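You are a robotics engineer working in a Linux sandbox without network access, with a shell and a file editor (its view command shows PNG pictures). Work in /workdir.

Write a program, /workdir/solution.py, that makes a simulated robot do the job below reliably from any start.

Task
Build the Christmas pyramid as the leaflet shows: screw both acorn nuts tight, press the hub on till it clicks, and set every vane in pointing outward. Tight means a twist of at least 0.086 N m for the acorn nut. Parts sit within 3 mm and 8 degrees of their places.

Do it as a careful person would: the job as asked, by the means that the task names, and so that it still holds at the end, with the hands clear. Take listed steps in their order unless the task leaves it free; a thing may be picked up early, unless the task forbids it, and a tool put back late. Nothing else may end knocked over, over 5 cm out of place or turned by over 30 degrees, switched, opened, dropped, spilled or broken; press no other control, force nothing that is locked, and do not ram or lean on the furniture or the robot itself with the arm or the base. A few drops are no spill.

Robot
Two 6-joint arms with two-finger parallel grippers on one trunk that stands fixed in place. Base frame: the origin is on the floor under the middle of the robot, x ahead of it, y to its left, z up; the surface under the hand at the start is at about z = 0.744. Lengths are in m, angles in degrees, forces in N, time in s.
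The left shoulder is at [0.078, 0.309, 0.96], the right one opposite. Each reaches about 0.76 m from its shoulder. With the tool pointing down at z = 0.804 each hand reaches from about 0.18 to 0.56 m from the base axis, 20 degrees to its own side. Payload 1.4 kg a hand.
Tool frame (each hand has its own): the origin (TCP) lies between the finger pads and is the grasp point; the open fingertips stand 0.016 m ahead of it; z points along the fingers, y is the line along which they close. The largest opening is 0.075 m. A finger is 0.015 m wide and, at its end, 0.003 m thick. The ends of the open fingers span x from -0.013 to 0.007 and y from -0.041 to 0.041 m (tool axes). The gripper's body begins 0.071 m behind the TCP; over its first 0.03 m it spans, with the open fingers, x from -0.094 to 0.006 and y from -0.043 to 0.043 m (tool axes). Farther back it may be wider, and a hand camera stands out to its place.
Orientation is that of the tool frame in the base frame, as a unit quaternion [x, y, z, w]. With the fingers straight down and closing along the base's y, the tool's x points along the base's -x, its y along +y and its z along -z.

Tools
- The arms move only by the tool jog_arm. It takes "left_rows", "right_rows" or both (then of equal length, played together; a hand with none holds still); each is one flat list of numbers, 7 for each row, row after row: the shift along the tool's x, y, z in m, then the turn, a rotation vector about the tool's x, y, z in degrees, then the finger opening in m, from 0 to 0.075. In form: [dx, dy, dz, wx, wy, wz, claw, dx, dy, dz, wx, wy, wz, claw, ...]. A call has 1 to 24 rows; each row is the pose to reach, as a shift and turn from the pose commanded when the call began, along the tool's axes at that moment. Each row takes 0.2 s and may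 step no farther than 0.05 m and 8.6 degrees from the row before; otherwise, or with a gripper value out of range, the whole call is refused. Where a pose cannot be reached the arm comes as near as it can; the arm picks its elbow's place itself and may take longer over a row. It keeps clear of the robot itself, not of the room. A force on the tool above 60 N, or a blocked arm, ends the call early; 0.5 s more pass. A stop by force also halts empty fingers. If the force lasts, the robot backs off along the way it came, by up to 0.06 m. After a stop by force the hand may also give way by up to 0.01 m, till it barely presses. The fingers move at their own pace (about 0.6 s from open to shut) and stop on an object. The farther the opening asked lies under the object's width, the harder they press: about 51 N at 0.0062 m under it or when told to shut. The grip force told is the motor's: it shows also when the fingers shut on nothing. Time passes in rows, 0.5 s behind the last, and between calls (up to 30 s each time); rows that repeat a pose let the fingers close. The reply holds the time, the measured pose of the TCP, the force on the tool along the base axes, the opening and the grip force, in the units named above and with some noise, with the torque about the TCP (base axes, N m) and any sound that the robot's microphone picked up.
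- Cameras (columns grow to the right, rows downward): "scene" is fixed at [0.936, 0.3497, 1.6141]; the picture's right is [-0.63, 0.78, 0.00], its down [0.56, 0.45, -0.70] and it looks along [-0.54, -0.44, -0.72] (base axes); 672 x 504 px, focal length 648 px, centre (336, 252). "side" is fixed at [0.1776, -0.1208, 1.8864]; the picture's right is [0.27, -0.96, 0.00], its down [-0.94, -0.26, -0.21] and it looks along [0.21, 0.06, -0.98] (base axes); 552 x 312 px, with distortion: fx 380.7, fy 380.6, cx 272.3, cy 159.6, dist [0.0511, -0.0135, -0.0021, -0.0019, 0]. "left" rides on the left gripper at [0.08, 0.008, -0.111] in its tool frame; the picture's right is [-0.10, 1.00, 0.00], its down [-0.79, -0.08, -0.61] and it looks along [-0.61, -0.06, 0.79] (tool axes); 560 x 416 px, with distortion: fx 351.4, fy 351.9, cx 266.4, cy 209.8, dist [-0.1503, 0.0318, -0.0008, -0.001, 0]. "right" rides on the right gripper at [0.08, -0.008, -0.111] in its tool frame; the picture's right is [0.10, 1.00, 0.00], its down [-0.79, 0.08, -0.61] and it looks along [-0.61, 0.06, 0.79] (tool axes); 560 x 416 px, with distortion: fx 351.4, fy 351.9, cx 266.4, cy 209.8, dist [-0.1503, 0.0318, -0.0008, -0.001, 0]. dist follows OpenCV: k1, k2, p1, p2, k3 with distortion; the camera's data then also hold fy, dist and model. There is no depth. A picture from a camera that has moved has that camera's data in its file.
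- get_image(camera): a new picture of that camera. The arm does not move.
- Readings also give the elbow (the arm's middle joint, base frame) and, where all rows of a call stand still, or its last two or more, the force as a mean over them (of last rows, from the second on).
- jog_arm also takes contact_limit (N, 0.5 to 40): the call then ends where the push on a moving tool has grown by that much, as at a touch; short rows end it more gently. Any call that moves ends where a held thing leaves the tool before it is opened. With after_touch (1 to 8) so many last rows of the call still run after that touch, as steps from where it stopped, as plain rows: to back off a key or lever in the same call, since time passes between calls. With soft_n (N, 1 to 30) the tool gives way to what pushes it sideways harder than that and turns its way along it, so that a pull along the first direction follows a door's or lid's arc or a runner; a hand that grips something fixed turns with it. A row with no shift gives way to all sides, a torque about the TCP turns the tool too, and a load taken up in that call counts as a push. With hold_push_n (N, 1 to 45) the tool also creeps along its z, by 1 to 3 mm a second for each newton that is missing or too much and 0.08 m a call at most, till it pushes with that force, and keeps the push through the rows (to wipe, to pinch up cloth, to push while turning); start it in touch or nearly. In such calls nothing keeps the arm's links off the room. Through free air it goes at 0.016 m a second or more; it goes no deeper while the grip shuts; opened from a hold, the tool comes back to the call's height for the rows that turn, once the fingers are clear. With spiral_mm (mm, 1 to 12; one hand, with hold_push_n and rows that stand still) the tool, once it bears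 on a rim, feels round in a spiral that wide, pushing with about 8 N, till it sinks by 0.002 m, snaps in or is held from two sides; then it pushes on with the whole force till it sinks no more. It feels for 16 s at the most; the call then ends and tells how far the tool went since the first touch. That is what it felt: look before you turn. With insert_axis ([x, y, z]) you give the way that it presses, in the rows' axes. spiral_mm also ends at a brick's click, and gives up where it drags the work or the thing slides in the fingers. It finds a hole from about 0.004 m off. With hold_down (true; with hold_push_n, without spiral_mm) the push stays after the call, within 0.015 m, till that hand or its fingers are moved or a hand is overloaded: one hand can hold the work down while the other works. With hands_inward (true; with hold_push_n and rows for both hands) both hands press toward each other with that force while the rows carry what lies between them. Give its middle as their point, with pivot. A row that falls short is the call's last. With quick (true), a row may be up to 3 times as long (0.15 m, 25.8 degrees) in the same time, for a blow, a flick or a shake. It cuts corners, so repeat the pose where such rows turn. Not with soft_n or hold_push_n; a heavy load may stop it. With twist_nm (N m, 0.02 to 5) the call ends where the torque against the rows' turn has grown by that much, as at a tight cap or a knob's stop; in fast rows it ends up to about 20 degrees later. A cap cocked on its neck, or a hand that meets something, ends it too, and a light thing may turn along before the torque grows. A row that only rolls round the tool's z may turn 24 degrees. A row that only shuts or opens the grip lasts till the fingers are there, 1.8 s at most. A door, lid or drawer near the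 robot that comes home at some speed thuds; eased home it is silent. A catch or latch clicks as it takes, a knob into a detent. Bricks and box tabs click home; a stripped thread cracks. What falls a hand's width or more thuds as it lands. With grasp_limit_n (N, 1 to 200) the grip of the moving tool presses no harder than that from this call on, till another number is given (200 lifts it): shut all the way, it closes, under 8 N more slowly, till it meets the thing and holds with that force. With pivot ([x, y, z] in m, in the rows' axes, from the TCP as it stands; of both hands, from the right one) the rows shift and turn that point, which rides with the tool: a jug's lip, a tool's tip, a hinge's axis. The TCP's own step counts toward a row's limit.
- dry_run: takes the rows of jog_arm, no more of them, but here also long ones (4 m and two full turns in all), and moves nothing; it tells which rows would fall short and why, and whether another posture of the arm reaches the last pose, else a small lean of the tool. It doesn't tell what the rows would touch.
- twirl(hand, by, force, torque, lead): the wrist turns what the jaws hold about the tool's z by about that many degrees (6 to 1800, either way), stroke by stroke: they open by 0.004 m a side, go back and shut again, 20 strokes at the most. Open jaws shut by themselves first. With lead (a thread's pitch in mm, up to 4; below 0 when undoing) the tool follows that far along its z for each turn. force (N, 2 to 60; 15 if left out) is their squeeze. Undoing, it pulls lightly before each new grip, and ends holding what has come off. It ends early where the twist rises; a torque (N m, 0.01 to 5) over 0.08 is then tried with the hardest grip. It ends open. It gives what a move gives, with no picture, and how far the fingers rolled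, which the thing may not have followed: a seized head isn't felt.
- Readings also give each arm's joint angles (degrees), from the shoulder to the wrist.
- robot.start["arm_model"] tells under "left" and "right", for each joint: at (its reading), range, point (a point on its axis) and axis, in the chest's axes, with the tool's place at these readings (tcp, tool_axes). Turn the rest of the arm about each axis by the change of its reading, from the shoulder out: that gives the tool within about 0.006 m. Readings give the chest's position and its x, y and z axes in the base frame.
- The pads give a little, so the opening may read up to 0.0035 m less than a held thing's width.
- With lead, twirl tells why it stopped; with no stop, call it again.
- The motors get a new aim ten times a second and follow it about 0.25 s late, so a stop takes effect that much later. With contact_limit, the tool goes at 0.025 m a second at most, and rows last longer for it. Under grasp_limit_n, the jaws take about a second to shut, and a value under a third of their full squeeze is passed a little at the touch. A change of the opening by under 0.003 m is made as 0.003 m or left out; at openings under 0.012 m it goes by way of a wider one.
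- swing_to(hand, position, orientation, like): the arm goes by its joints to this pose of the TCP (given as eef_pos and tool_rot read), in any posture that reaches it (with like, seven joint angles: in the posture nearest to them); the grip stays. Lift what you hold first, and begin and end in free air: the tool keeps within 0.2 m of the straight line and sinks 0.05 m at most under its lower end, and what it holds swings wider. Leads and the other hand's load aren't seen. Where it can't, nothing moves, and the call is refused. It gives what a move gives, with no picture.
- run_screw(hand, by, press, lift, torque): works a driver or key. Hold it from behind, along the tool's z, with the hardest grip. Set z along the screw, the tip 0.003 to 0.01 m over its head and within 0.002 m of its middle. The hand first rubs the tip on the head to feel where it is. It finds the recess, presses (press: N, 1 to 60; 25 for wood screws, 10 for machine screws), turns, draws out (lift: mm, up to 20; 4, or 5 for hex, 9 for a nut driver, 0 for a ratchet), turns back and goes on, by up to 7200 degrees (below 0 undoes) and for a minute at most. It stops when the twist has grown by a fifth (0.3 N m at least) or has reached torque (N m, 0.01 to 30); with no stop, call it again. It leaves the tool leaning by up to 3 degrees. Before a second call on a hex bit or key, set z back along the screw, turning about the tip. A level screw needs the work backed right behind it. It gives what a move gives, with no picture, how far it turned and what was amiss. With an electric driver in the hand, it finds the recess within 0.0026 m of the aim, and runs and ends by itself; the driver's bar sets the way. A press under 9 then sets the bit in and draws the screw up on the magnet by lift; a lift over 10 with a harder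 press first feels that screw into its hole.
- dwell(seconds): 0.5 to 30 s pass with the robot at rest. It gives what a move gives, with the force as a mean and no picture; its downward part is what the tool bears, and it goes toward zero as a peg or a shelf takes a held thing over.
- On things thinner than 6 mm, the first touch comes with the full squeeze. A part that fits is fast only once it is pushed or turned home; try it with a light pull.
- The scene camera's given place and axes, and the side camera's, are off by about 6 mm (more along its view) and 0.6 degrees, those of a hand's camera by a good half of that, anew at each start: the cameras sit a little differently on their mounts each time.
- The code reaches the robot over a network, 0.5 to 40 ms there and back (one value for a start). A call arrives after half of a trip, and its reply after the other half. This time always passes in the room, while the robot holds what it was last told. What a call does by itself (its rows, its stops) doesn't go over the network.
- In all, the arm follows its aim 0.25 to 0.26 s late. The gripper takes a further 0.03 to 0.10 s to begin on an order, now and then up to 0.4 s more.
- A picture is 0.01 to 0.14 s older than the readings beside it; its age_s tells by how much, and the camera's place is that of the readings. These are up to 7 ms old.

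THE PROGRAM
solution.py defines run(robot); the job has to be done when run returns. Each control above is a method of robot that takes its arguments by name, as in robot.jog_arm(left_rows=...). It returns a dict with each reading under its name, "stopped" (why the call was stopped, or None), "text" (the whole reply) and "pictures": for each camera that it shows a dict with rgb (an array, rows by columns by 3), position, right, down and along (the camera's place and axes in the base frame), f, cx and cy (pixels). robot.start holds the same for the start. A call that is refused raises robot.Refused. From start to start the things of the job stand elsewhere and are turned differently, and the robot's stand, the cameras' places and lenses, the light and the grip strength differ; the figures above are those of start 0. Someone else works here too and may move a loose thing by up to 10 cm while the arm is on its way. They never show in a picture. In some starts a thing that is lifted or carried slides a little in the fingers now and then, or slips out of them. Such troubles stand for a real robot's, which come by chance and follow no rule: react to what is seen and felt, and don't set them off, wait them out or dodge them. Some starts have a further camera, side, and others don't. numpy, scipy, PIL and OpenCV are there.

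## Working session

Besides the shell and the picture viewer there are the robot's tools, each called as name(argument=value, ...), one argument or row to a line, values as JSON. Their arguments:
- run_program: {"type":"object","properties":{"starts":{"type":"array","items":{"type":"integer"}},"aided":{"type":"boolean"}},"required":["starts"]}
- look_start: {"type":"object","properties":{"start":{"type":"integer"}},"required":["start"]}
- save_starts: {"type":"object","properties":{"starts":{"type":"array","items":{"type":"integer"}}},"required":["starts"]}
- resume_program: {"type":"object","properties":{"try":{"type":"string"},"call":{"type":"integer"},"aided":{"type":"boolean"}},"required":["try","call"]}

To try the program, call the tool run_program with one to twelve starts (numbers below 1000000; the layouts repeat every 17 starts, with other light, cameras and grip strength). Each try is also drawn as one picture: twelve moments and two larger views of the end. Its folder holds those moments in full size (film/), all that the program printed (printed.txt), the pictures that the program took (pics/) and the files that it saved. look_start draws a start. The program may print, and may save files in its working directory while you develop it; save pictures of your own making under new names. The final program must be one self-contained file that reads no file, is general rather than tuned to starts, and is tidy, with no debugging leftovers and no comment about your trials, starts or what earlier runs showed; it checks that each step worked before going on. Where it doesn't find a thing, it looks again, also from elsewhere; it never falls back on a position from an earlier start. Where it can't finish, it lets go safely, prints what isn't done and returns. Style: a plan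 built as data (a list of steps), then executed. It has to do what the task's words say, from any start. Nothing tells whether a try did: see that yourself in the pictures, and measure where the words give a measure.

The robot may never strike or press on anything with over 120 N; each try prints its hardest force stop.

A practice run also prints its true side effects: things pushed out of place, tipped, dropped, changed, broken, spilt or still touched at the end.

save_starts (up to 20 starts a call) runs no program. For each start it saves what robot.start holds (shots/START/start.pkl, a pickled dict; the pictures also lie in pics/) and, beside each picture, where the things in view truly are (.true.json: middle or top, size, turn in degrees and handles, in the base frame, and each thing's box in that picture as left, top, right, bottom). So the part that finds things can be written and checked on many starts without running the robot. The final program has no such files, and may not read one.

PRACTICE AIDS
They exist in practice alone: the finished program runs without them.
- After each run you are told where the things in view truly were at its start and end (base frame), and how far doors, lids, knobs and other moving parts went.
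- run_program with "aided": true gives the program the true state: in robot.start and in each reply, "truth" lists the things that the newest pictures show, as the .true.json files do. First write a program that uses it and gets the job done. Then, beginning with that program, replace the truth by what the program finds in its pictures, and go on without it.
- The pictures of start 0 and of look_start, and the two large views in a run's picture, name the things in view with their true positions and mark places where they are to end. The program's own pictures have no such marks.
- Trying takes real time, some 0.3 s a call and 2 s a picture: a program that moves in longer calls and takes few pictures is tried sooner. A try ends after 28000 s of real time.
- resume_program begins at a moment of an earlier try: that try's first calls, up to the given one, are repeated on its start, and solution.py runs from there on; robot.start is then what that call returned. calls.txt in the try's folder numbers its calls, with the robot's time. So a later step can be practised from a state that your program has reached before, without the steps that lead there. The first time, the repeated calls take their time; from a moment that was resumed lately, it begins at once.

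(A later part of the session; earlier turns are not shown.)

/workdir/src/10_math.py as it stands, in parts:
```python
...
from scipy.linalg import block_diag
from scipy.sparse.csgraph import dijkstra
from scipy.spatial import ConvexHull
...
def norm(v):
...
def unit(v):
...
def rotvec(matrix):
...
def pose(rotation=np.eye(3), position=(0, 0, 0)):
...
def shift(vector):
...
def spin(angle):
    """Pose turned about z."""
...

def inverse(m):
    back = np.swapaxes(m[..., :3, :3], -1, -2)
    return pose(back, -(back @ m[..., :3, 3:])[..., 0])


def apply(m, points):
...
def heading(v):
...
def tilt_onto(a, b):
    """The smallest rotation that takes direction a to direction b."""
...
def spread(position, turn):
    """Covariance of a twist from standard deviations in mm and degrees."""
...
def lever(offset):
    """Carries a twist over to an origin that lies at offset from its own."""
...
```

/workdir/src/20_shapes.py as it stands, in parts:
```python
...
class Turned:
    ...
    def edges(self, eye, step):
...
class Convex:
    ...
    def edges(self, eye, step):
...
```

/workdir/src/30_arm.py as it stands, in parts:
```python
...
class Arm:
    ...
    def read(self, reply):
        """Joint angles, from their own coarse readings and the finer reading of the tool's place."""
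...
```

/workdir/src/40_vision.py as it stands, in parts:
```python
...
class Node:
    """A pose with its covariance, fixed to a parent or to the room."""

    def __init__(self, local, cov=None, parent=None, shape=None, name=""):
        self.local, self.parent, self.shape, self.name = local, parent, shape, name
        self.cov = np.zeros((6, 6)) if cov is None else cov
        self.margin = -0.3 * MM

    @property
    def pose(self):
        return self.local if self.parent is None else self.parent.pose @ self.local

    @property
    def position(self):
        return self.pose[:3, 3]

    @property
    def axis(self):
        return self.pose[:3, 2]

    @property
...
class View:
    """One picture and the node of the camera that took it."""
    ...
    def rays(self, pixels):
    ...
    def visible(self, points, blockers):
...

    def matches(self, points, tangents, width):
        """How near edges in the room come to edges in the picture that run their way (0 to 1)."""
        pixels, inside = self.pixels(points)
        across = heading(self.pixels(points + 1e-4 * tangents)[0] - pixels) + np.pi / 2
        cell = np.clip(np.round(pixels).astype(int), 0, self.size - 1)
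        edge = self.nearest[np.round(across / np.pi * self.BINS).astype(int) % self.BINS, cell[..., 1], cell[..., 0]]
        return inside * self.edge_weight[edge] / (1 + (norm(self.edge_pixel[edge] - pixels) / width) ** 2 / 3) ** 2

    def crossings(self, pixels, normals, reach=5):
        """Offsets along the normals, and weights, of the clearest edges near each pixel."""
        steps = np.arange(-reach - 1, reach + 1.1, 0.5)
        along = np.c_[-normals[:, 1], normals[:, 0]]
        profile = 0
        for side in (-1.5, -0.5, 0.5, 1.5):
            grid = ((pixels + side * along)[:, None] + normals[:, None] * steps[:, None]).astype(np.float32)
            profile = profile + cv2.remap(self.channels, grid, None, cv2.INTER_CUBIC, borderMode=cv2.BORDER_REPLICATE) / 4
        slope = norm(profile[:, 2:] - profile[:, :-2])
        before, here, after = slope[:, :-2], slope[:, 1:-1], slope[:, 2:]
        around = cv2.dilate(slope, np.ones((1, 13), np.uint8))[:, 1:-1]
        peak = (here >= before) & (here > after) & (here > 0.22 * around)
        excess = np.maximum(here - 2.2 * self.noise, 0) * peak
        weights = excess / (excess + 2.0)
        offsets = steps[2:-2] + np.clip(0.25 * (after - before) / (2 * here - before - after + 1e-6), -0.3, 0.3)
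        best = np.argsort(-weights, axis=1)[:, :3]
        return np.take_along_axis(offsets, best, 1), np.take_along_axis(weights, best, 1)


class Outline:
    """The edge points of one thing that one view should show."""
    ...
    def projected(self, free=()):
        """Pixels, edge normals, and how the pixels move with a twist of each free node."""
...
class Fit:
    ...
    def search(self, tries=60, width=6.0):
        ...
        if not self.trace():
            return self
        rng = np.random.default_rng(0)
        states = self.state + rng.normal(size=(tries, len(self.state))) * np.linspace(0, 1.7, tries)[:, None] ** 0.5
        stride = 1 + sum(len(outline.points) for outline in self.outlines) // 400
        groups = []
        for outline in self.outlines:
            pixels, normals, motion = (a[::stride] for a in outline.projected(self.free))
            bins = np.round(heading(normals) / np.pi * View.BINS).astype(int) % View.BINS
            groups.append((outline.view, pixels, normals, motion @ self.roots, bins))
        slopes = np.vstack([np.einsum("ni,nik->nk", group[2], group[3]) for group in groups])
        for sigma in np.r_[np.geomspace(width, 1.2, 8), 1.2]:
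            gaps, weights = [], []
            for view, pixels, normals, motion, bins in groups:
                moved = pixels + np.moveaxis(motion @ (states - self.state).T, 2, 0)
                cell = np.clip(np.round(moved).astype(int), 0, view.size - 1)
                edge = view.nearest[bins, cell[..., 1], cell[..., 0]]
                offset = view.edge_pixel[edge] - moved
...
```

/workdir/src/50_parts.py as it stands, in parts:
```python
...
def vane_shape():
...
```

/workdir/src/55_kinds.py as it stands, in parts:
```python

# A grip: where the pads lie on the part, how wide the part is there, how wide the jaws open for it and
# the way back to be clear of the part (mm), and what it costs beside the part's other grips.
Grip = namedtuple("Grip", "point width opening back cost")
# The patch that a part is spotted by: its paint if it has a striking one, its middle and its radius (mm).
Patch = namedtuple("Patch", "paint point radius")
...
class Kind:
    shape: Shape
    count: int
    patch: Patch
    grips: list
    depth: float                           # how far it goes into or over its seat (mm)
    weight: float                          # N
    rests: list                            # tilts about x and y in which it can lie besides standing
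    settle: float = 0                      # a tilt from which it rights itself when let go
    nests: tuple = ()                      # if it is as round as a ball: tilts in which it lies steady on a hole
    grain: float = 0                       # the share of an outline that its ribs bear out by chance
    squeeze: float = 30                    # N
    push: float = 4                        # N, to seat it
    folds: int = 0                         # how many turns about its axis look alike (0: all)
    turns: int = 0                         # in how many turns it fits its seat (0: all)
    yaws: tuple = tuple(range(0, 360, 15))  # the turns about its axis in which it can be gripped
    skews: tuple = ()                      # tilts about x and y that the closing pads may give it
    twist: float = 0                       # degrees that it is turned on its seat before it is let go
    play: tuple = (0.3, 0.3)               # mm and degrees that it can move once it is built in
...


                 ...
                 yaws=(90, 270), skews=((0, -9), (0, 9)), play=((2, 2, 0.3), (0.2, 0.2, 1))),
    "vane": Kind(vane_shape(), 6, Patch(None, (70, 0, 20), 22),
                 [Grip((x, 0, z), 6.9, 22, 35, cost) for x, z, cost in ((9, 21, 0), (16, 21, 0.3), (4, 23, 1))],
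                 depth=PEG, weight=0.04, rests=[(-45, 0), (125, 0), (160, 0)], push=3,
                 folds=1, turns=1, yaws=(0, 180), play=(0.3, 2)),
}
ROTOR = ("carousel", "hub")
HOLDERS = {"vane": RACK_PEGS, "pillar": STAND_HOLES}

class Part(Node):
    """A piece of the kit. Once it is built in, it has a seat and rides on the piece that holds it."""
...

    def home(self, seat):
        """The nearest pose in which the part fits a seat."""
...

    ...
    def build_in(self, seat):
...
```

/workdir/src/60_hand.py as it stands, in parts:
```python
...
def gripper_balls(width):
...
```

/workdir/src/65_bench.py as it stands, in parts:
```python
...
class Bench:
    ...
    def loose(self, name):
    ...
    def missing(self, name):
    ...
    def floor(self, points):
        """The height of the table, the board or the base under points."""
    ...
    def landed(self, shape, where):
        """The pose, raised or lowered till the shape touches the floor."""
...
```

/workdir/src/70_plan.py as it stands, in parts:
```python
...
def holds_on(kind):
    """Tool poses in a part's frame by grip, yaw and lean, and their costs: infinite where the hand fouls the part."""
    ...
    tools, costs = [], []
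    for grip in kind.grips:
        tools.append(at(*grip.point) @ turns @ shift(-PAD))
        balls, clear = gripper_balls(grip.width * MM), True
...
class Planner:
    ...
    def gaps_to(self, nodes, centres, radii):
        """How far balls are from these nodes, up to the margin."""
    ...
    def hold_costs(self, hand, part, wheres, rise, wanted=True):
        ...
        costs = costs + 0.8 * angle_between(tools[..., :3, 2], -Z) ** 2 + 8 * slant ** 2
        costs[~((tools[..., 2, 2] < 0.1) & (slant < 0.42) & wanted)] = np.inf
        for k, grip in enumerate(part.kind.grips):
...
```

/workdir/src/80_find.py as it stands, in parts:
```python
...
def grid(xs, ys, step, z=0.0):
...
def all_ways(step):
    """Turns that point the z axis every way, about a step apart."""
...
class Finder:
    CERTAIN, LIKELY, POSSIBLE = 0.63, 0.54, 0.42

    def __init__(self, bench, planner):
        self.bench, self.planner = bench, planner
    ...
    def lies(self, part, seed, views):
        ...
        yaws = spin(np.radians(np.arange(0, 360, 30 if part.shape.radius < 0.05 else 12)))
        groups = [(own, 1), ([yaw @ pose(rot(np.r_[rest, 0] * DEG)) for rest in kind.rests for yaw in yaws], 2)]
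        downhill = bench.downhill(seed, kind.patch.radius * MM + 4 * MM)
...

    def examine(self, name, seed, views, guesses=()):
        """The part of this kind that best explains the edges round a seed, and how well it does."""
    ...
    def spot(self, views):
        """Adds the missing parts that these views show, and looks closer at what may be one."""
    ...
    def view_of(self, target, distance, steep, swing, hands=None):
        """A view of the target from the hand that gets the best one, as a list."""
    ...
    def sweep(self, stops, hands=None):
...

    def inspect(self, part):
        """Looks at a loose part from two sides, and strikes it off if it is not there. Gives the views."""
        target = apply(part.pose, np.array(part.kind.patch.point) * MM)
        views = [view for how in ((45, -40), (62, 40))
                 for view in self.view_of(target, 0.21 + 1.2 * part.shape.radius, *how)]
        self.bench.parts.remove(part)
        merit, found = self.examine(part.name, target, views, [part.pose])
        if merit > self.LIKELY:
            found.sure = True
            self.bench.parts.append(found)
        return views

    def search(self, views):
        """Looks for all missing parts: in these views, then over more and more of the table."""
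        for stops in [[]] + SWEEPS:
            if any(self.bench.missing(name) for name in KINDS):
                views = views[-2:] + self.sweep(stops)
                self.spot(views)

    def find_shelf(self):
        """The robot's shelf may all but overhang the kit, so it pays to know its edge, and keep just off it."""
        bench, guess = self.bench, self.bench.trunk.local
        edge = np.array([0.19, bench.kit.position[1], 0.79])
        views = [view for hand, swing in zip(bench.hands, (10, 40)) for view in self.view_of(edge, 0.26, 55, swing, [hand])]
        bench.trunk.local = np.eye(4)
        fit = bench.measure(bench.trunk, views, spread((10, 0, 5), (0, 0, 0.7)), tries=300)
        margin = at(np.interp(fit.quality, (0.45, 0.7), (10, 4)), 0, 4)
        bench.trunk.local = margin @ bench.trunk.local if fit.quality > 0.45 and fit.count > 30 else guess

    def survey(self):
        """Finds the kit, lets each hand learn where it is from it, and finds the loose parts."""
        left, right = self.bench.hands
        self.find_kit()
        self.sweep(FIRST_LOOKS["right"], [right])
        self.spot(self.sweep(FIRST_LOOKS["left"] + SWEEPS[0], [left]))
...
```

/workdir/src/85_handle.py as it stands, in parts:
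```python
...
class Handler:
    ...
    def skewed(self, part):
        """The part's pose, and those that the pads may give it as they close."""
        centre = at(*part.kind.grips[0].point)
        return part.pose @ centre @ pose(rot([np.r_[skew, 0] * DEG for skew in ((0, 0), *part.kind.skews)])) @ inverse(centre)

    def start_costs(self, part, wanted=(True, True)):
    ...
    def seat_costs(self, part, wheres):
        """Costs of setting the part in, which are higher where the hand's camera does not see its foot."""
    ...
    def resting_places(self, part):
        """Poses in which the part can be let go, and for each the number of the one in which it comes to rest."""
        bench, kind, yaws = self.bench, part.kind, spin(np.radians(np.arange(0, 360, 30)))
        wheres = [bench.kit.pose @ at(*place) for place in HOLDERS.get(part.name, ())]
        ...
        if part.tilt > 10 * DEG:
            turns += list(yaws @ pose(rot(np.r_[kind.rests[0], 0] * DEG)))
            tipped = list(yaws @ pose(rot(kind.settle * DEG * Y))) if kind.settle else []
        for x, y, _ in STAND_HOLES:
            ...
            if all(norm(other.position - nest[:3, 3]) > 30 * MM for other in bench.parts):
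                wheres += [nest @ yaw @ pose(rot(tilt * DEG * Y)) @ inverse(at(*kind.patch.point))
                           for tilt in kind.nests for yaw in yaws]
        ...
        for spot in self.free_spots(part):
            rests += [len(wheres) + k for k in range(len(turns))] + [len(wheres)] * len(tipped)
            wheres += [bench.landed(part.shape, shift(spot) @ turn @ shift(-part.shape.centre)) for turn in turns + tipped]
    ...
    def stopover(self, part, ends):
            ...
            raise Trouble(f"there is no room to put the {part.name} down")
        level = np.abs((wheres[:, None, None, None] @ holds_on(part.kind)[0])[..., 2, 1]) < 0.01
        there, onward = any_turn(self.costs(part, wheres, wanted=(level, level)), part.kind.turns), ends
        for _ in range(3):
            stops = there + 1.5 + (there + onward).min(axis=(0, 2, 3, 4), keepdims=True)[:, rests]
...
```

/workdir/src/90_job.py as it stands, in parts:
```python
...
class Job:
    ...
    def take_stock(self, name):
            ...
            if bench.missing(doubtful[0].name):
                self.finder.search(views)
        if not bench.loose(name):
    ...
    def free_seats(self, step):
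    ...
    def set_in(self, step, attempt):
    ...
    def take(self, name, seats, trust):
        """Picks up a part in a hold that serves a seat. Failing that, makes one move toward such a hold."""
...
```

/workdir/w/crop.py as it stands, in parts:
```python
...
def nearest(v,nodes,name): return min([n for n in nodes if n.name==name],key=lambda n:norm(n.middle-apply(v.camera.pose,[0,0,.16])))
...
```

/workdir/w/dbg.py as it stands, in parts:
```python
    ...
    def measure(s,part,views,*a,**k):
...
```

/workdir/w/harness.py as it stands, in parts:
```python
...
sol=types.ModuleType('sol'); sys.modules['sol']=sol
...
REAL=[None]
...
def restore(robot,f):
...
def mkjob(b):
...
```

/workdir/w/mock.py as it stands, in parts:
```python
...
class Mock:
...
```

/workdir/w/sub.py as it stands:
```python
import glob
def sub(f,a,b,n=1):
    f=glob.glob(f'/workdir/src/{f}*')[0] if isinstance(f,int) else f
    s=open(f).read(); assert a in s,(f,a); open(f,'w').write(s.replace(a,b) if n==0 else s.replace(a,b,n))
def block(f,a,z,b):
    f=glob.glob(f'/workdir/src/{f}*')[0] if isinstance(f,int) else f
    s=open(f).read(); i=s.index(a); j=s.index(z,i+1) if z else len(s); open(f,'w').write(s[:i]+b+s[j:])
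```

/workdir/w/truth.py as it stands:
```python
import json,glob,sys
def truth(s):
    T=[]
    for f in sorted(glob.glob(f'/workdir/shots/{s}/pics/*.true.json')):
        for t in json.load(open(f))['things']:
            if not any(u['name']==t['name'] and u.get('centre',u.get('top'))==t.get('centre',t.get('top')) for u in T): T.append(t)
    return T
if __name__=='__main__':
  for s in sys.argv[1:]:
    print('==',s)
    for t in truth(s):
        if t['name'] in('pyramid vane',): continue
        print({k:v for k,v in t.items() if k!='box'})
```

View /workdir/w/a.png

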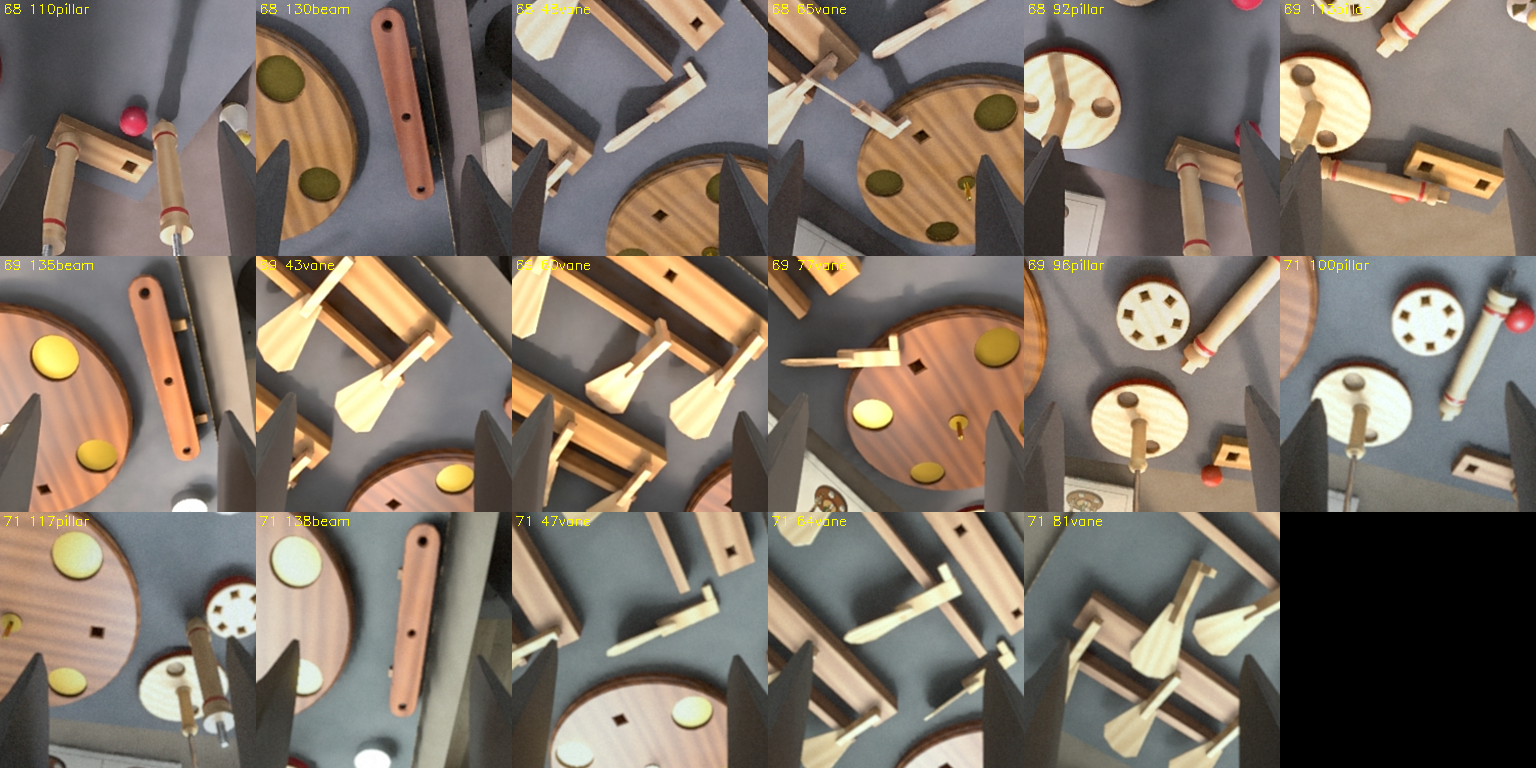

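```bash
cd /workdir/w && export OMP_NUM_THREADS=1 OPENBLAS_NUM_THREADS=1 && python - <<'EOF'
from sub import *
sub(10,"from scipy.sparse.csgraph","from scipy.ndimage import maximum_filter\nfrom scipy.sparse.csgraph")
block(40,"    def matches(self","    def crossings",'''    def bins(self, angles):
        return np.round(angles / np.pi * self.BINS).astype(int) % self.BINS

    def strokes(self, points, tangents):
        """Where edges in the room appear, whether that is inside the picture, and the bins of their directions."""
        pixels, inside = self.pixels(points)
        return pixels, inside, self.bins(heading(self.pixels(points + 1e-4 * tangents)[0] - pixels) + np.pi / 2)

    def matches(self, points, tangents, width):
        """How near edges in the room come to edges in the picture that run their way (0 to 1)."""
        pixels, inside, bins = self.strokes(points, tangents)
        cell = np.clip(np.round(pixels).astype(int), 0, self.size - 1)
        edge = self.nearest[bins, cell[..., 1], cell[..., 0]]
        return inside * self.edge_weight[edge] / (1 + (norm(self.edge_pixel[edge] - pixels) / width) ** 2 / 3) ** 2

    def novelty(self, things, width):
        """By direction, how near each pixel is to an edge that neither these things nor the robot account for."""
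        known = np.zeros((self.BINS,) + self.rgb.shape[:2], bool)
        for thing in things:
            outline = Outline(self, thing, things, 1.0)
            pixels, normals, _ = outline.projected()
            known[(self.bins(heading(normals)), *np.round(pixels).astype(int).T[::-1])] = True
        novel = ~maximum_filter(known, (3, 5, 5), mode="wrap")[(self.bins(self.edge_angle), *self.edge_cell.T)]
        novel &= self.visible(self.camera.position + 0.2 * self.rays(self.edge_pixel), self.blockers)
        empty = np.ones(known.shape, np.uint8)
        for step in (-1, 0, 1):
            chosen = novel & (self.edge_weight > 0.6)
            empty[((self.bins(self.edge_angle[chosen]) + step) % self.BINS, *self.edge_cell[chosen].T)] = 0
        distances = np.array([cv2.distanceTransform(layer, cv2.DIST_L2, 5) for layer in empty])
        return 1 / (1 + (np.minimum(distances, 99) / width) ** 2 / 3) ** 2

''')
sub(40,"bins = np.round(heading(normals) / np.pi * View.BINS).astype(int) % View.BINS\n            groups.append((outline.view, pixels, normals, motion @ self.roots, bins))","groups.append((outline.view, pixels, normals, motion @ self.roots, outline.view.bins(heading(normals))))")
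sub(80,"    def examine(self",'''    def tumbles(self, part, centre, views, novelties):
        """The likeliest poses, turned any way at all, for a part whose middle is some centimetres from a point."""
        shape, places = part.shape, centre + grid(*[(-0.036, 0.037)] * 2, 4 * MM).reshape(-1, 1, 3)
        places = (places + np.arange(-0.036, 0.037, 4 * MM)[:, None] * Z).reshape(-1, 3)
        floors, shifts, found = self.bench.kit.position[2] - 15 * MM, [], []
        for view in views:
            cells = 3 * np.round((view.pixels(places)[0] - view.pixels(centre)[0]) / 3).astype(int)
            shifts.append(np.unique(cells @ [1, view.size[0]], return_inverse=True))
        lengthwise = pose(tilt_onto(np.eye(3)[np.argmax(np.ptp(shape.corners, axis=0))] if part.kind.turns == 1 else Z, Z))
        rolls = spin(np.radians(np.arange(0, 360 if part.kind.turns == 1 else 1, ROLL))) @ lengthwise
        for turn in (np.array(all_ways(STEP * DEG))[:, None] @ rolls).reshape(-1, 4, 4):
            where, scores = shift(centre) @ turn @ shift(-shape.centre), 0
            for view, novelty, (offsets, index) in zip(views, novelties, shifts):
                points, tangents = shape.edges(apply(inverse(where), view.camera.position), shape.radius / 6)
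                pixels, _, bins = view.strokes(apply(where, points), apply(turn, tangents))
                cells = bins * view.size.prod() + np.round(pixels).astype(int) @ [1, view.size[0]]
                scores = scores + novelty.take(cells[:, None] + offsets, mode="clip").mean(axis=0)[index]
            scores[places[:, 2] + apply(where, shape.corners)[:, 2].min() - centre[2] < floors] = 0
            found.append((scores.max(), shift(places[np.argmax(scores)] - centre) @ where))
        return sorted(found, key=lambda entry: -entry[0])[:40]

    def examine(self''')
EOF
cat > t61.py <<'EOF'
from crop import *
sol.STEP,sol.ROLL,W=map(float,sys.argv[1:4]); ims=[]
for f in sorted(glob.glob('../runs/041_*/drop_*.pkl'))[int(sys.argv[4])::2]:
    b,(part,V,T)=restore(None,f[8:]); V=V[:2]; t=part.middle; t[2]=b.floor(t)+.035; J=mkjob(b); t0=time.process_time()
    N=[v.novelty(b.things,W) for v in V]; G=J.finder.tumbles(part,t,V,N); t1=time.process_time(); R=[]
    for k,(s,w) in enumerate(G):
        part.local=w; c=lever(part.position-part.middle); fit=b.measure(part,V,c@spread(4,8)@c.T,16); R.append((fit.evidence,fit.quality,k,s,part.local))
    e,q,k,s,part.local=max(R,key=lambda r:r[0]); d=min((np.array(x['centre'])-part.middle for x in T if part.name in x['name']),key=norm)
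    print(f[17:19],f.split('_')[-1][:-4],part.name,'q %.2f'%q,'ranks',[r[2] for r in R if r[0]>.9*e][:5],'s %.2f/%.2f'%(s,G[0][0]),'off',np.round((part.middle-t)/MM),'err',np.round(d/MM),'tilt %.0f'%(part.tilt/DEG),'t %.1f %.1f'%(t1-t0,time.process_time()-t1))
EOF
python t61.py 18 30 4 0 > o0.txt & python t61.py 18 30 4 1; wait; cat o0.txt
```

```text
68 130 beam q 0.87 ranks [0, 18] s 1.60/1.75 off [-20.  -3. -23.] err [-4.  1. -1.] tilt 2 t 1.7 1.4
68 65 vane q 0.80 ranks [8, 18, 38] s 1.51/1.66 off [  2. -37. -12.] err [-3.  1. -2.] tilt 88 t 1.8 1.3
69 113 pillar q 0.46 ranks [2] s 1.19/1.26 off [ 27. -14.  20.] err [ 45.  12. -40.] tilt 124 t 0.5 1.5
69 43 vane q 0.88 ranks [1, 4, 34] s 1.59/1.59 off [-5. -5. -9.] err [ 3.  1. -1.] tilt 1 t 1.7 1.3
69 77 vane q 0.84 ranks [9] s 1.38/1.48 off [ 32. -40. -33.] err [ 3.  0. -1.] tilt 79 t 1.8 1.2
71 100 pillar q 0.65 ranks [2] s 1.15/1.17 off [-35.  44. -24.] err [-5.  2. -3.] tilt 91 t 0.5 1.6
71 138 beam q 0.85 ranks [6, 32] s 1.70/1.77 off [-23.  -5. -23.] err [ 1.  2. -1.] tilt 2 t 1.6 1.4
71 64 vane q 0.79 ranks [0, 1, 4, 29, 37] s 1.29/1.46 off [-19. -18. -13.] err [-0.  2. -2.] tilt 78 t 1.7 1.4
68 110 pillar q 0.81 ranks [1] s 1.27/1.31 off [-4. 32. 36.] err [-1.  1. -3.] tilt 0 t 0.5 1.5
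68 48 vane q 0.84 ranks [0, 1, 10, 11] s 1.64/1.64 off [-13.  -0. -23.] err [-3.  1. -2.] tilt 85 t 1.9 1.4
68 92 pillar q 0.83 ranks [2, 3] s 1.03/1.09 off [32. 41. 38.] err [-1.  0. -2.] tilt 0 t 0.5 1.5
69 135 beam q 0.52 ranks [0] s 1.69/1.69 off [-35.  10. -17.] err [ 3. -3. -7.] tilt 91 t 1.5 1.4
69 60 vane q 0.82 ranks [0, 3, 4, 10] s 1.43/1.65 off [ -1. -14. -21.] err [ 2.  1. -2.] tilt 32 t 1.7 1.3
69 96 pillar q 0.44 ranks [20] s 0.95/1.06 off [  3. -20.   1.] err [-82.  69. -26.] tilt 139 t 0.5 1.5
71 117 pillar q 0.40 ranks [1, 21] s 1.04/1.23 off [27. 37. 23.] err [-28.  26.  -5.] tilt 35 t 0.5 1.5
71 47 vane q 0.75 ranks [2, 5, 10, 16, 32] s 1.32/1.51 off [-19.  -1. -23.] err [ 0.  2. -2.] tilt 85 t 1.7 1.3
71 81 vane q 0.83 ranks [0, 11, 13, 35] s 1.49/1.57 off [-24.   7. -13.] err [ 1.  2. -3.] tilt 147 t 1.7 1.3/workdir/src/80_find.py:155: RuntimeWarning: Mean of empty slice.
  scores = scores + novelty.take(cells[:, None] + offsets, mode="clip").mean(axis=0)[index]
numpy/_core/_methods.py:136: RuntimeWarning: invalid value encountered in divide
  ret = um.true_divide(
```

```bash
cd /workdir/w && export OMP_NUM_THREADS=1 OPENBLAS_NUM_THREADS=1 && python - <<'EOF'
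from sub import *
block(80,"    def tumbles(self","    def examine(self",'''    def tumbles(self, part, centre, views, novelties):
        """Poses of a part, turned any way at all and with its middle in a cell round a point, and their scores."""
        shape, steps, shifts, found = part.shape, np.arange(-self.CELL / 2, self.CELL / 2, 3.5 * MM), [], []
        places = np.stack(np.meshgrid(steps, steps, steps), axis=-1).reshape(-1, 3)
        for view in views:
            moves = 3 * np.round((view.pixels(centre + places)[0] - view.pixels(centre)[0]) / 3).astype(int)
            shifts.append(np.unique(moves @ [1, view.size[0]], return_inverse=True))
        rolls = np.eye(4)
        if part.kind.turns == 1:
            longest = np.eye(3)[np.argmax(np.ptp(shape.corners, axis=0))]
            rolls = spin(np.radians(np.arange(0, 360, ROLL))) @ pose(tilt_onto(longest, Z))
        for turn in (np.array(all_ways(STEP * DEG))[:, None] @ rolls).reshape(-1, 4, 4):
            where, scores = shift(centre) @ turn @ shift(-shape.centre), 0
            for view, novelty, (offsets, index) in zip(views, novelties, shifts):
                eye = apply(inverse(where), view.camera.position)
                points, tangents = shape.edges(eye, shape.radius / 7)
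                pixels, _, bins = view.strokes(apply(where, points), apply(turn, tangents))
                cells = bins * view.size.prod() + np.round(pixels).astype(int) @ [1, view.size[0]]
                lengths = np.sqrt(np.maximum(1 - (tangents @ unit(eye)) ** 2, 0))
                scores = scores + (lengths @ (novelty.take(cells[:, None] + offsets, mode="clip") - BASE))[index]
            scores[places[:, 2] + apply(where, shape.corners)[:, 2].min() < self.bench.kit.position[2] - 18 * MM] = -np.inf
            found.append((scores.max(), shift(places[np.argmax(scores)]) @ where))
        return found

''')
sub(80,"0.63, 0.54, 0.42\n","0.63, 0.54, 0.42\n    CELL = 0.07\n")
EOF
cat > t61.py <<'EOF'
from crop import *
sol.STEP,sol.ROLL,W,sol.BASE,Finder.CELL=map(float,sys.argv[1:6]); ims=[]
for f in sorted(glob.glob('../runs/041_*/drop_*.pkl'))[int(sys.argv[6])::2]:
    b,(part,V,T)=restore(None,f[8:]); V=V[:2]; t=part.middle; t[2]=b.floor(t)+.035; J=mkjob(b); t0=time.process_time(); C=Finder.CELL
    N=[v.novelty(b.things,W) for v in V]; G=sorted([g for x in(-1,1) for y in(-1,1) for g in J.finder.tumbles(part,t+[x*C/2,y*C/2,0],V,N)],key=lambda e:-e[0])[:40]; t1=time.process_time(); R=[]
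    for k,(s,w) in enumerate(G):
        part.local=w; c=lever(part.position-part.middle); fit=b.measure(part,V,c@spread(4,8)@c.T,16); R.append((fit.evidence,fit.quality,k,s,part.local))
    e,q,k,s,part.local=max(R,key=lambda r:r[0]); d=min((np.array(x['centre'])-part.middle for x in T if part.name in x['name']),key=norm)
    print(f[17:19],f.split('_')[-1][:-4],part.name,'q %.2f'%q,[r[2] for r in R if r[0]>.9*e][:3],'s %.0f/%.0f'%(s,G[-1][0]),'off',np.round((part.middle+d-t)/MM).astype(int),'err %.0f'%norm(d/MM),'t %.0f'%(t1-t0))
EOF
python t61.py 12 30 3 .35 .09 0 > o0.txt & python t61.py 12 30 3 .35 .09 1; wait; cat o0.txt
```

```text
68 130 beam q 0.87 [1, 11, 12] s 32/30 off [-24  -2 -24] err 4 t 17
68 65 vane q 0.87 [6, 10, 25] s 35/34 off [-80 -41 -42] err 4 t 21
69 113 pillar q 0.78 [11, 31] s 23/22 off [ 72  -2 -21] err 3 t 4
69 43 vane q 0.88 [1, 5, 8] s 29/29 off [ -3  -4 -11] err 3 t 20
69 77 vane q 0.84 [0, 4, 9] s 30/25 off [ 35 -39 -33] err 3 t 20
71 100 pillar q 0.72 [5, 13] s 26/19 off [-39  46 -27] err 4 t 3
71 138 beam q 0.85 [26, 27, 34] s 27/26 off [-22  -3 -24] err 2 t 17
71 64 vane q 0.79 [7] s 28/23 off [-19 -16 -15] err 3 t 21
68 110 pillar q 0.81 [3, 5, 16] s 20/16 off [-5 32 34] err 3 t 4
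68 48 vane q 0.84 [0, 4, 8] s 39/31 off [-17   0 -25] err 4 t 20
68 92 pillar q 0.83 [3, 4, 26] s 11/9 off [31 41 36] err 3 t 4
69 135 beam q 0.90 [0, 1, 2] s 32/27 off [-31   7 -24] err 2 t 17
69 60 vane q 0.87 [0, 2, 12] s 41/31 off [-37  49 -11] err 3 t 20
69 96 pillar q 0.84 [1, 2, 3] s 32/13 off [-79  49 -26] err 4 t 4
71 117 pillar q 0.74 [21] s 22/20 off [-1 63 17] err 3 t 4
71 47 vane q 0.75 [0, 1, 3] s 27/22 off [-19   1 -25] err 3 t 22
71 81 vane q 0.83 [0, 2, 3] s 29/28 off [-23   9 -16] err 4 t 20
```

```bash
cd /workdir/w && export OMP_NUM_THREADS=1 OPENBLAS_NUM_THREADS=1 && python - <<'EOF'
from sub import *
sub(80,"np.arange(0, 360, ROLL)","np.arange(0, 360, 30)"); sub(80,"STEP * DEG","12 * DEG"); sub(80,"- BASE))","- 0.35))"); sub(80,"CELL = 0.07","CELL = 0.09")
sub(80,"    def examine(self",'''    def rummage(self, part, views):
        """A part that fell may lean on anything. Moves it to where it best explains the edges that nothing else does."""
        bench, middle, found = self.bench, part.middle, [(0, part.pose)]
        novelties, around = [view.novelty(bench.things, 3) for view in views], bench.things + [bench.table]
        heights = np.arange(bench.floor(middle) - 10 * MM, middle[2], self.CELL) + self.CELL / 2
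        corners = itertools.product((-self.CELL / 2, self.CELL / 2), repeat=2)
        cells = [np.r_[middle[:2] + corner, height] for corner in corners for height in heights]
        tumbles = [entry for cell in cells for entry in self.tumbles(part, cell, views, novelties)]
        for _, part.local in sorted(tumbles, key=lambda entry: -entry[0])[:60]:
            carried = lever(part.position - part.middle)
            fit = bench.measure(part, views, carried @ spread(4, 8) @ carried.T, tries=16)
            if abs(self.planner.gaps_to(around, apply(part.pose, part.dots), 0.0).min()) < 6 * MM:
                found.append((fit.evidence, part.local))
        _, part.local = max(found, key=lambda entry: entry[0])

    def examine(self''')
block(80,"    def inspect(self","    def find_shelf",'''    def inspect(self, part):
        """Looks at a loose part from two sides, and strikes it off if it is not there. Gives the views."""
        bench, drops = self.bench, np.arange(0, 0.4, 2 * MM)
        bench.parts.remove(part)
        dots = apply(part.pose, part.dots) - drops[:, None, None] * Z
        drop = drops[np.argmax(self.planner.gaps_to(bench.things + [bench.table], dots, 0.0).min(axis=1) < 5 * MM)]
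        part = Part(part.name, shift(-drop * Z) @ part.pose)
        bench.parts.append(part)
        views = [view for how in ((45, -40), (62, 40))
                 for view in self.view_of(part.patch, 0.21 + 1.2 * part.shape.radius, *how)]
        bench.parts.remove(part)
        merit, found = self.examine(part.name, part.patch, views, [part.pose])
        if views and merit < self.CERTAIN + 0.05:
            self.rummage(part, views)
            better, tumbled = self.examine(part.name, part.patch, views, [part.pose])
            if better > max(merit, self.LIKELY) + 0.06:
                merit, found = better, tumbled
        if merit > self.LIKELY:
            found.sure = True
            bench.parts.append(found)
        return views

    def search(self, views, near=None):
        """Looks for all missing parts: in these views, then over more and more of the table, from near a point on."""
        sweeps = SWEEPS
        if near is not None:
            near = apply(inverse(self.bench.kit.pose), near)[:2] / MM
            sweeps = sorted(SWEEPS, key=lambda stops: norm(np.array(stops)[:, :2] - near).min())
        for stops in [[]] + sweeps:
            if any(self.bench.missing(name) for name in KINDS):
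                views = views[-2:] + self.sweep(stops)
                self.spot(views)

''')
sub(55,"    def home(self",'''    @property
    def patch(self):
        return apply(self.pose, np.array(self.kind.patch.point) * MM)

    def home(self''')
sub(90,"self.finder.search(views)","self.finder.search(views, doubtful[0].middle)")
EOF
cat > t62.py <<'EOF'
from crop import *
E0=Finder.examine; M=[]
def ex(s,*a): r=E0(s,*a); M.append(round(float(r[0]),2)); return r
Finder.examine=ex; known={}
for f in sorted(glob.glob('../runs/041_start%s/drop_*.pkl'%sys.argv[1]),key=lambda f:(f[:19],int(f.split('_')[-1][:-4]))):
    b,(part,V,T)=restore(None,f[8:]); J=mkjob(b); t0=time.process_time(); it=iter(V); J.finder.view_of=lambda *a:[next(it)]; M.clear()
    b.parts+=known.setdefault(f[:19],[])+[part]; n=len(b.parts); J.finder.inspect(part)
    if len(b.parts)<n: print(f,part.name,'LOST',M); continue
    part=b.parts[-1]; known[f[:19]].append(part); d=min((np.array(x['centre'])-part.middle for x in T if part.name in x['name']),key=norm); R=part.pose
    print(f[17:19],f.split('_')[-1][:-4],part.name,M,'err %.0f'%norm(d/MM),'roll %.0f pitch %.0f'%(np.arctan2(R[2,1],R[2,2])/DEG,-np.arcsin(R[2,0])/DEG),'z %.0f'%((R[2,3]-b.kit.position[2])/MM),'t %.0f'%(time.process_time()-t0))
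    pickle.dump((b,{}),open(f.replace('drop','fnd'),'wb'))
EOF
python t62.py '6*' > o0.txt & python t62.py 71; python - <<'EOF'
from harness import *
sh=KINDS['vane'].shape; vs=[ConvexHull(s.corners).volume for s in sh.solids]; cs=[s.corners.mean(0) for s in sh.solids]; cs[2][0]=.070
com=np.average(cs,0,vs); print(com/MM,np.array(vs)*1e9)
H=ConvexHull(sh.corners)
for eq in np.unique(np.round(H.equations,4),axis=0):
    n=eq[:3]; h=-(n@com+eq[3]); p=com+n*h
    if (H.equations[:,:3]@p+H.equations[:,3]).max()<1e-4: print('roll %.0f pitch %.0f h %.1f'%(np.arctan2(-n[1],-n[2])/DEG,np.arcsin(n[0])/DEG,h/MM))
o=[]
for r in range(-180,180,10): o.append('%d:%.1f'%(r,min(-((sh.corners-com)@(rot(p*DEG*Y)@rot(r*DEG*X)).T)[:,2].min() for p in np.arange(-30,30,.25))/MM))
print(*o)
EOF
wait; cat o0.txt
```

```text
71 47 vane [0.66, 0.68] err 3 roll -85 pitch -9 z 3 t 26
71 64 vane [0.4, 0.73] err 2 roll -78 pitch 9 z 26 t 25
71 81 vane [0.48, 0.79] err 4 roll 151 pitch -15 z 24 t 26
71 100 pillar [0.32, 0.7] err 4 roll 90 pitch 68 z 11 t 9
71 117 pillar [0.34, 0.74] err 3 roll 0 pitch 0 z 0 t 9
71 138 beam [0.82] err 2 roll -0 pitch 1 z 7 t 1
[37.08 -0.   18.26] [ 432.   4406.34 2498.48]
roll 180 pitch -90 h 40.8
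roll 90 pitch -10 h 10.4
roll -90 pitch -10 h 10.4
roll -87 pitch -9 h 10.4
roll 140 pitch -0 h 7.0
roll 34 pitch 0 h 16.9
roll 164 pitch 0 h 6.9
roll -62 pitch 0 h 11.3
roll -40 pitch 9 h 10.6
roll -30 pitch 11 h 10.4
roll -27 pitch 11 h 10.5
-180:9.1 -170:10.7 -160:12.0 -150:13.0 -140:13.5 -130:13.6 -120:13.4 -110:12.7 -100:11.8 -90:10.5 -80:11.0 -70:11.3 -60:11.4 -50:11.2 -40:10.7 -30:10.5 -20:11.4 -10:12.6 0:13.9 10:15.3 20:16.4 30:16.9 40:16.9 50:16.5 60:15.5 70:14.1 80:12.3 90:10.5 100:10.4 110:10.1 120:9.3 130:8.3 140:7.0 150:7.0 160:6.9 170:7.9
68 48 vane [0.45, 0.77] err 4 roll -85 pitch -9 z 3 t 23
68 65 vane [0.45, 0.79] err 4 roll -84 pitch -20 z 22 t 27
68 92 pillar [0.0, 0.82] err 3 roll 0 pitch 0 z 2 t 9
68 110 pillar [0.41, 0.8] err 3 roll -0 pitch 0 z 0 t 14
68 130 beam [0.84] err 4 roll -0 pitch -2 z 7 t 1
69 43 vane [0.79] err 2 roll -1 pitch 0 z 10 t 1
69 60 vane [0.42, 0.75] err 3 roll -25 pitch 20 z 17 t 26
69 77 vane [0.47, 0.77] err 3 roll -79 pitch 4 z 20 t 25
69 96 pillar [0.39, 0.82] err 4 roll 90 pitch 82 z 10 t 12
69 113 pillar [0.0, 0.73] err 4 roll 99 pitch 35 z 25 t 8
69 135 beam [0.38, 0.84] err 2 roll -0 pitch 2 z 7 t 20
```

```bash
cd /workdir/w && export OMP_NUM_THREADS=1 OPENBLAS_NUM_THREADS=1 && python - <<'EOF'
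from harness import *
for r,p in((-86,-9),(-37,9.5),(140,0),(164,0)):
    R=rot(p*DEG*Y)@rot(r*DEG*X); print(rotvec(tilt_onto(R[2],Z))/DEG)
from sub import *
block(55,"# A grip:","# The patch",'''# A grip: where the pads lie on the part, how wide the part is there, how wide the jaws open for it and the way back
# to be clear of the part (mm), what it costs beside the part's other grips, and its roll about the part's x axis.
Grip = namedtuple("Grip", "point width opening back cost roll", defaults=(0,))
''')
sub(55,'''    settle: float = 0                      # a tilt from which it rights itself when let go
''','''    stops: int = 1                         # how many of these it may be put down in
    settle: tuple = ()                     # a tilt from which it falls the right way when let go
    slant: float = 0.42                    # the sine of the steepest line along which jaws can close on it
''')
import re
s=open('../src/55_kinds.py').read(); s=re.sub(r'settle=(\d+)',r'settle=(0, \1)',s); open('../src/55_kinds.py','w').write(s)
block(55,'''    "vane": Kind''',"}\nROTOR",'''    "vane": Kind(vane_shape(), 6, Patch(None, (70, 0, 20), 22),
                 [Grip((x, 0, z), 6.9, 22, 35, cost) for x, z, cost in ((9, 21, 0), (16, 21, 0.3), (4, 23, 1))]
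                 + [Grip((20, 0, 15), 6.9, 22, 35, 3), Grip((15, -1.5, 18.2), 12.4, 19, 30, 0, 90)],
                 depth=PEG, weight=0.04, rests=[(-85, -13.5), (-36.6, 10.4), (140, 0), (164, 0)], stops=2,
                 settle=(-112, 0), slant=0.95, skews=((25, 0),), push=3,
                 folds=1, turns=1, yaws=(0, 180), play=(0.3, 2)),
''')
sub(70,"tools.append(at(*grip.point) @ turns @ shift(-PAD))","tools.append(at(*grip.point) @ tilted((grip.roll, 0)) @ turns @ shift(-PAD))")
sub(70,"(slant < 0.42)","(slant < part.kind.slant)")
sub(85,'''        centre = at(*part.kind.grips[0].point)
        return part.pose @ centre @ pose(rot([np.r_[skew, 0] * DEG for skew in ((0, 0), *part.kind.skews)])) @ inverse(centre)''',
'''        centre, plugged = at(*part.kind.grips[0].point), part.name in HOLDERS and part.tilt < 10 * DEG
        skews = [tilted(skew) for skew in ((0, 0), *(() if plugged else part.kind.skews))]
        return part.pose @ centre @ skews @ inverse(centre)''')
sub(85,'''            turns += list(yaws @ pose(rot(np.r_[kind.rests[0], 0] * DEG)))
            tipped = list(yaws @ pose(rot(kind.settle * DEG * Y))) if kind.settle else []''','''            turns += [yaw @ tilted(rest) for rest in kind.rests[:kind.stops] for yaw in yaws]
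            tipped = list(yaws @ tilted(kind.settle)) if kind.settle else []''')
sub(85,"pose(rot(tilt * DEG * Y))","tilted((0, tilt))")
sub(85,"rests += [len(wheres) + k for k in range(len(turns))] + [len(wheres)] * len(tipped)","rests += list(len(wheres) + np.r_[np.arange(len(turns)), np.arange(len(tipped)) * bool(kind.turns)])")
sub(85,'''        level = np.abs((wheres[:, None, None, None] @ holds_on(part.kind)[0])[..., 2, 1]) < 0.01
''','''        level = np.abs((wheres[:, None, None, None] @ holds_on(part.kind)[0])[..., 2, 1]) < 0.01
        level |= part.name == "vane"
''')
sub(80,"yaw @ pose(rot(np.r_[rest, 0] * DEG))","yaw @ tilted(rest)")
sub(10,"def inverse(",'''def tilted(tilts):
    """A tilt about x and y, in degrees."""
    return pose(rot(np.r_[tilts, 0] * DEG))


def inverse(''')
EOF
tail -12 mock.py; cat > t63.py <<'EOF'
import sys; A=sys.argv[1:]; sys.argv=sys.argv[:1]
from mock import *
def insp(s,p):
    p.sure=True; R=p.pose; r=np.arctan2(R[2,1],R[2,2])/DEG
    if abs(r+112)<3: p.local=s.bench.landed(p.shape,shift(p.position)@spin(heading(R[:3,0]))@tilted(p.kind.rests[0]))
    out.append('r%.0f'%r); return []
Finder.inspect=insp
for f in [f for a in A for f in glob.glob('../runs/041_start%s/fnd_*.pkl'%a)]:
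    b,_=restore(None,f[8:]); part=b.parts[-1]
    J=mkjob(b); M=REAL[0]=Mock(b); M.J=J; out.clear(); t=time.process_time(); L=b.loose; b.loose=lambda n:[part] if n==part.name else L(n)
    try:
        if part.name=='vane':
            c=b.loose('carousel')[0]; c.build_in(Node(at(0,0,21),parent=b.base)); b.loose('hub')[0].build_in(Node(at(0,0,146),parent=c))
        J.set_in([s for s in J.plan if s.name==part.name][0],0); r='ok'
    except Trouble as e: r=str(e)
    print(f[17:],r,'%.0f'%(time.process_time()-t),*out)
EOF
python t63.py 68 69 > o0.txt 2>&1 & python t63.py 71; wait; cat o0.txt
```

```text
[-84.98 -13.49   0.  ]
[-36.64  10.19   0.  ]
[140.   0.   0.]
[164.   0.   0.]
C0=Handler.cheapest; out=[]
def ch(s,p,c):
    if sys._getframe(1).f_code.co_name=='pick' or c.min()==np.inf: return C0(s,p,c)
    i=np.unravel_index(np.argmin(c),c.shape); out.append('%s%s:%s%d/%.1f'%({'stopover':'STOP-','turn_rotor':'TURN-','turning_hold':'span%d-'%(15*i[1])}.get(sys._getframe(1).f_code.co_name,''),p.name[:3],'LR'[i[0]],LEANS[i[4]],c.min())); return C0(s,p,c)
Handler.cheapest=ch
def main(s):
    b,V=restore(None,s if '/' in s else f'found{s}.pkl'); J=mkjob(b); M=REAL[0]=Mock(b); M.J=J; t=time.process_time(); out.clear(); b.robot.n=0
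    J.plan=[st for st in make_plan() if st.name not in KINDS or not b.missing(st.name)]
    if '/' in s: J.results=V
    J.carry_out(); J.withdraw(); und=J.undone(); print(s,'UNDONE %d'%len(und) if und else 'ok','cpu %.0f t %.0f calls %d'%(time.process_time()-t,M.t,b.robot.n),' '.join(out),flush=True)
if __name__=='__main__':
    for s in sys.argv[1:]: main(s)
71/fnd_117.pkl ok 1 r0 r-0 r-0 r-0 pil:R21/1.0 [90 36]
  !! 92 jog_arm ['heard: snap']
71/fnd_47.pkl ok 9 r-0 r-0 van:R-14/1.6 STOP-van:R-14/19.9 r-112 van:L14/1.5 STOP-van:L14/15.1 r-37 van:L14/3.2 [74 33]
71/fnd_138.pkl ok 1 r0 r-0 r-0 r-0 bea:R14/1.1 [100 35]
  !! 100 jog_arm ['heard: snap']
71/fnd_64.pkl ok 9 r-0 r-0 r-78 van:R-7/1.3 STOP-van:R14/17.4 r-37 van:L28/3.1 [76 33]
71/fnd_81.pkl the vane cannot be taken where it lies 4 r-0 r-0
71/fnd_100.pkl the pillar cannot be taken where it lies 1 r-0 r-0 r-0
68/fnd_110.pkl ok 1 r0 r0 r-0 r0 r-0 r-0 pil:L50/2.9 [91 36]
68/fnd_92.pkl ok 1 r0 r-0 r0 r-0 r-0 pil:R46/2.8 [47 45]
  !! 97 jog_arm ['heard: snap']
68/fnd_65.pkl ok 7 r-0 r0 r-0 r-0 van:R35/0.6 STOP-van:R21/14.5 r-37 van:R14/2.4 [85 33]
68/fnd_130.pkl ok 1 r0 r0 r-0 r0 r-0 r-0 bea:R-21/1.3 [69 28]
  !! 96 jog_arm ['heard: snap']
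68/fnd_48.pkl ok 8 r-0 r0 r-0 r-0 van:R-14/1.8 STOP-van:R-7/19.7 r-86 van:R-7/1.3 STOP-van:L14/14.8 r-37 van:R14/2.4 [65 34]
69/fnd_113.pkl the pillar cannot be taken where it lies 1 r0 r0 r0 r180 r-0 r-0
  !! 109 jog_arm ['heard: snap']
69/fnd_77.pkl ok 8 r0 r0 r180 r-0 r-0 r-79 van:R7/0.6 STOP-van:R21/13.8 r-37 van:R21/2.9 [83 34]
69/fnd_135.pkl ok 1 r0 r0 r0 r180 r-0 r-0 bea:R-14/1.2 [64 28]
  !! 78 jog_arm ['heard: snap']
69/fnd_60.pkl ok 1 r0 r0 r180 r-0 r-0 van:R35/3.5 [60 42]
69/fnd_96.pkl the pillar cannot be brought to its seat 8 r0 r0 r180 r-0 r-0 pil:L-92/1.4 r90 pil:L-92/1.4 r90 pil:L-92/1.4 r90 pil:L-92/1.4 r90 pil:L-92/1.4 r90 pil:L-92/1.4
  !! 61 jog_arm ['heard: snap']
69/fnd_43.pkl ok 1 r0 r0 r180 r-0 r-0 van:R-7/2.8 [63 32]
```

```bash
cd /workdir/w && export OMP_NUM_THREADS=1 OPENBLAS_NUM_THREADS=1 && cat > t64.py <<'EOF'
from harness import *
for f in sys.argv[1:]:
    b,_=restore(None,f); part=b.parts[-1]; J=mkjob(b); H=J.handler; P=J.planner
    print(f,part.name,np.round(apply(inverse(b.kit.pose),part.position)/MM),np.round(inverse(b.kit.pose)[:3,:3]@part.axis,2))
    c=H.start_costs(part); print(' start',[[list(map(int,LEANS[(c[h,:,g].min(axis=(0,1))<np.inf)])) for g in range(c.shape[2])] for h in(0,1)])
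    loc,k=holds_on(part.kind)
    for g,grip in enumerate(part.kind.grips):
        T=(H.skewed(part)[:,None]@loc[g][k[g]<np.inf]).reshape(-1,4,4); T=T[(T[:,2,2]<-.6)&(abs(T[:,2,1])<part.kind.slant)]
        if not len(T): continue
        B=gripper_balls(grip.opening*MM); C=apply(T,B[:,:3]); th=[t for t in b.things+[b.table] if t is not part]
        G=np.array([P.gaps_to([t],C,B[:,3]).min(1) for t in th]); i=G.min(0).argmax(); print('  grip',g,len(T),'best gap %.1f'%(G.min(0)[i]/MM),th[G[:,i].argmin()].name)
    if part.name=='pillar':
        e=H.seat_costs(part,[s.pose for s in J.free_seats(J.plan[7])]); print(' seat',[list(map(int,LEANS[(e[h].min(axis=(0,1,2))<np.inf)])) for h in(0,1)])
EOF
python t64.py 041_start71/fnd_81.pkl 041_start71/fnd_100.pkl 041_start69/fnd_113.pkl 041_start69/fnd_96.pkl
```

```text
041_start71/fnd_81.pkl vane [ -81. -292.   24.] [ 0.32 -0.43 -0.84]
 start [[[], [], [], [], []], [[], [], [], [], []]]
  grip 1 2 best gap 0.4 tray
  grip 3 10 best gap 8.3 tray
041_start71/fnd_100.pkl pillar [ 40. 244.  11.] [-0.99 -0.1   0.  ]
 start [[[]], [[]]]
  grip 0 113 best gap -5.9 nut
 seat [[-68, -62, -58, -54, -50, -46, -42, -35, -28, -21, 21, 28, 35, 42, 46, 50, 54, 58, 62, 68, 76, 84], [-76, -68, -62, -58, -54, -50, -46, -42, -35, -28, -21, -14, -7, 0, 7, 14, 21, 28, 35, 42, 46, 50, 54, 58, 62, 68, 76]]
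041_start69/fnd_113.pkl pillar [108. 331.  25.] [ 0.17 -0.98 -0.13]
 start [[[]], [[]]]
  grip 0 104 best gap 2.6 carousel
 seat [[35, 42, 46, 50, 54, 58, 62, 68, 76], [-76, -68, -62, -58, -54, -50, -46, -42, -35, -28, -21, -14, -7, 0, 7, 14, 21, 28, 35, 42, 46, 50, 54, 58, 62, 68, 76]]
041_start69/fnd_96.pkl pillar [ -0. 225.  10.] [-0.92  0.39  0.  ]
 start [[[-100, -92, -84]], [[-84, 84, 92]]]
  grip 0 113 best gap 0.5 tray
 seat [[35, 42, 46, 50, 54, 58, 62, 68, 76], [-76, -68, -62, -58, -54, -50, -46, -42, -35, -28, -21, -14, -7, 0, 7, 14, 21, 28, 35, 42, 46, 50, 54, 58, 62, 68, 76]]
```

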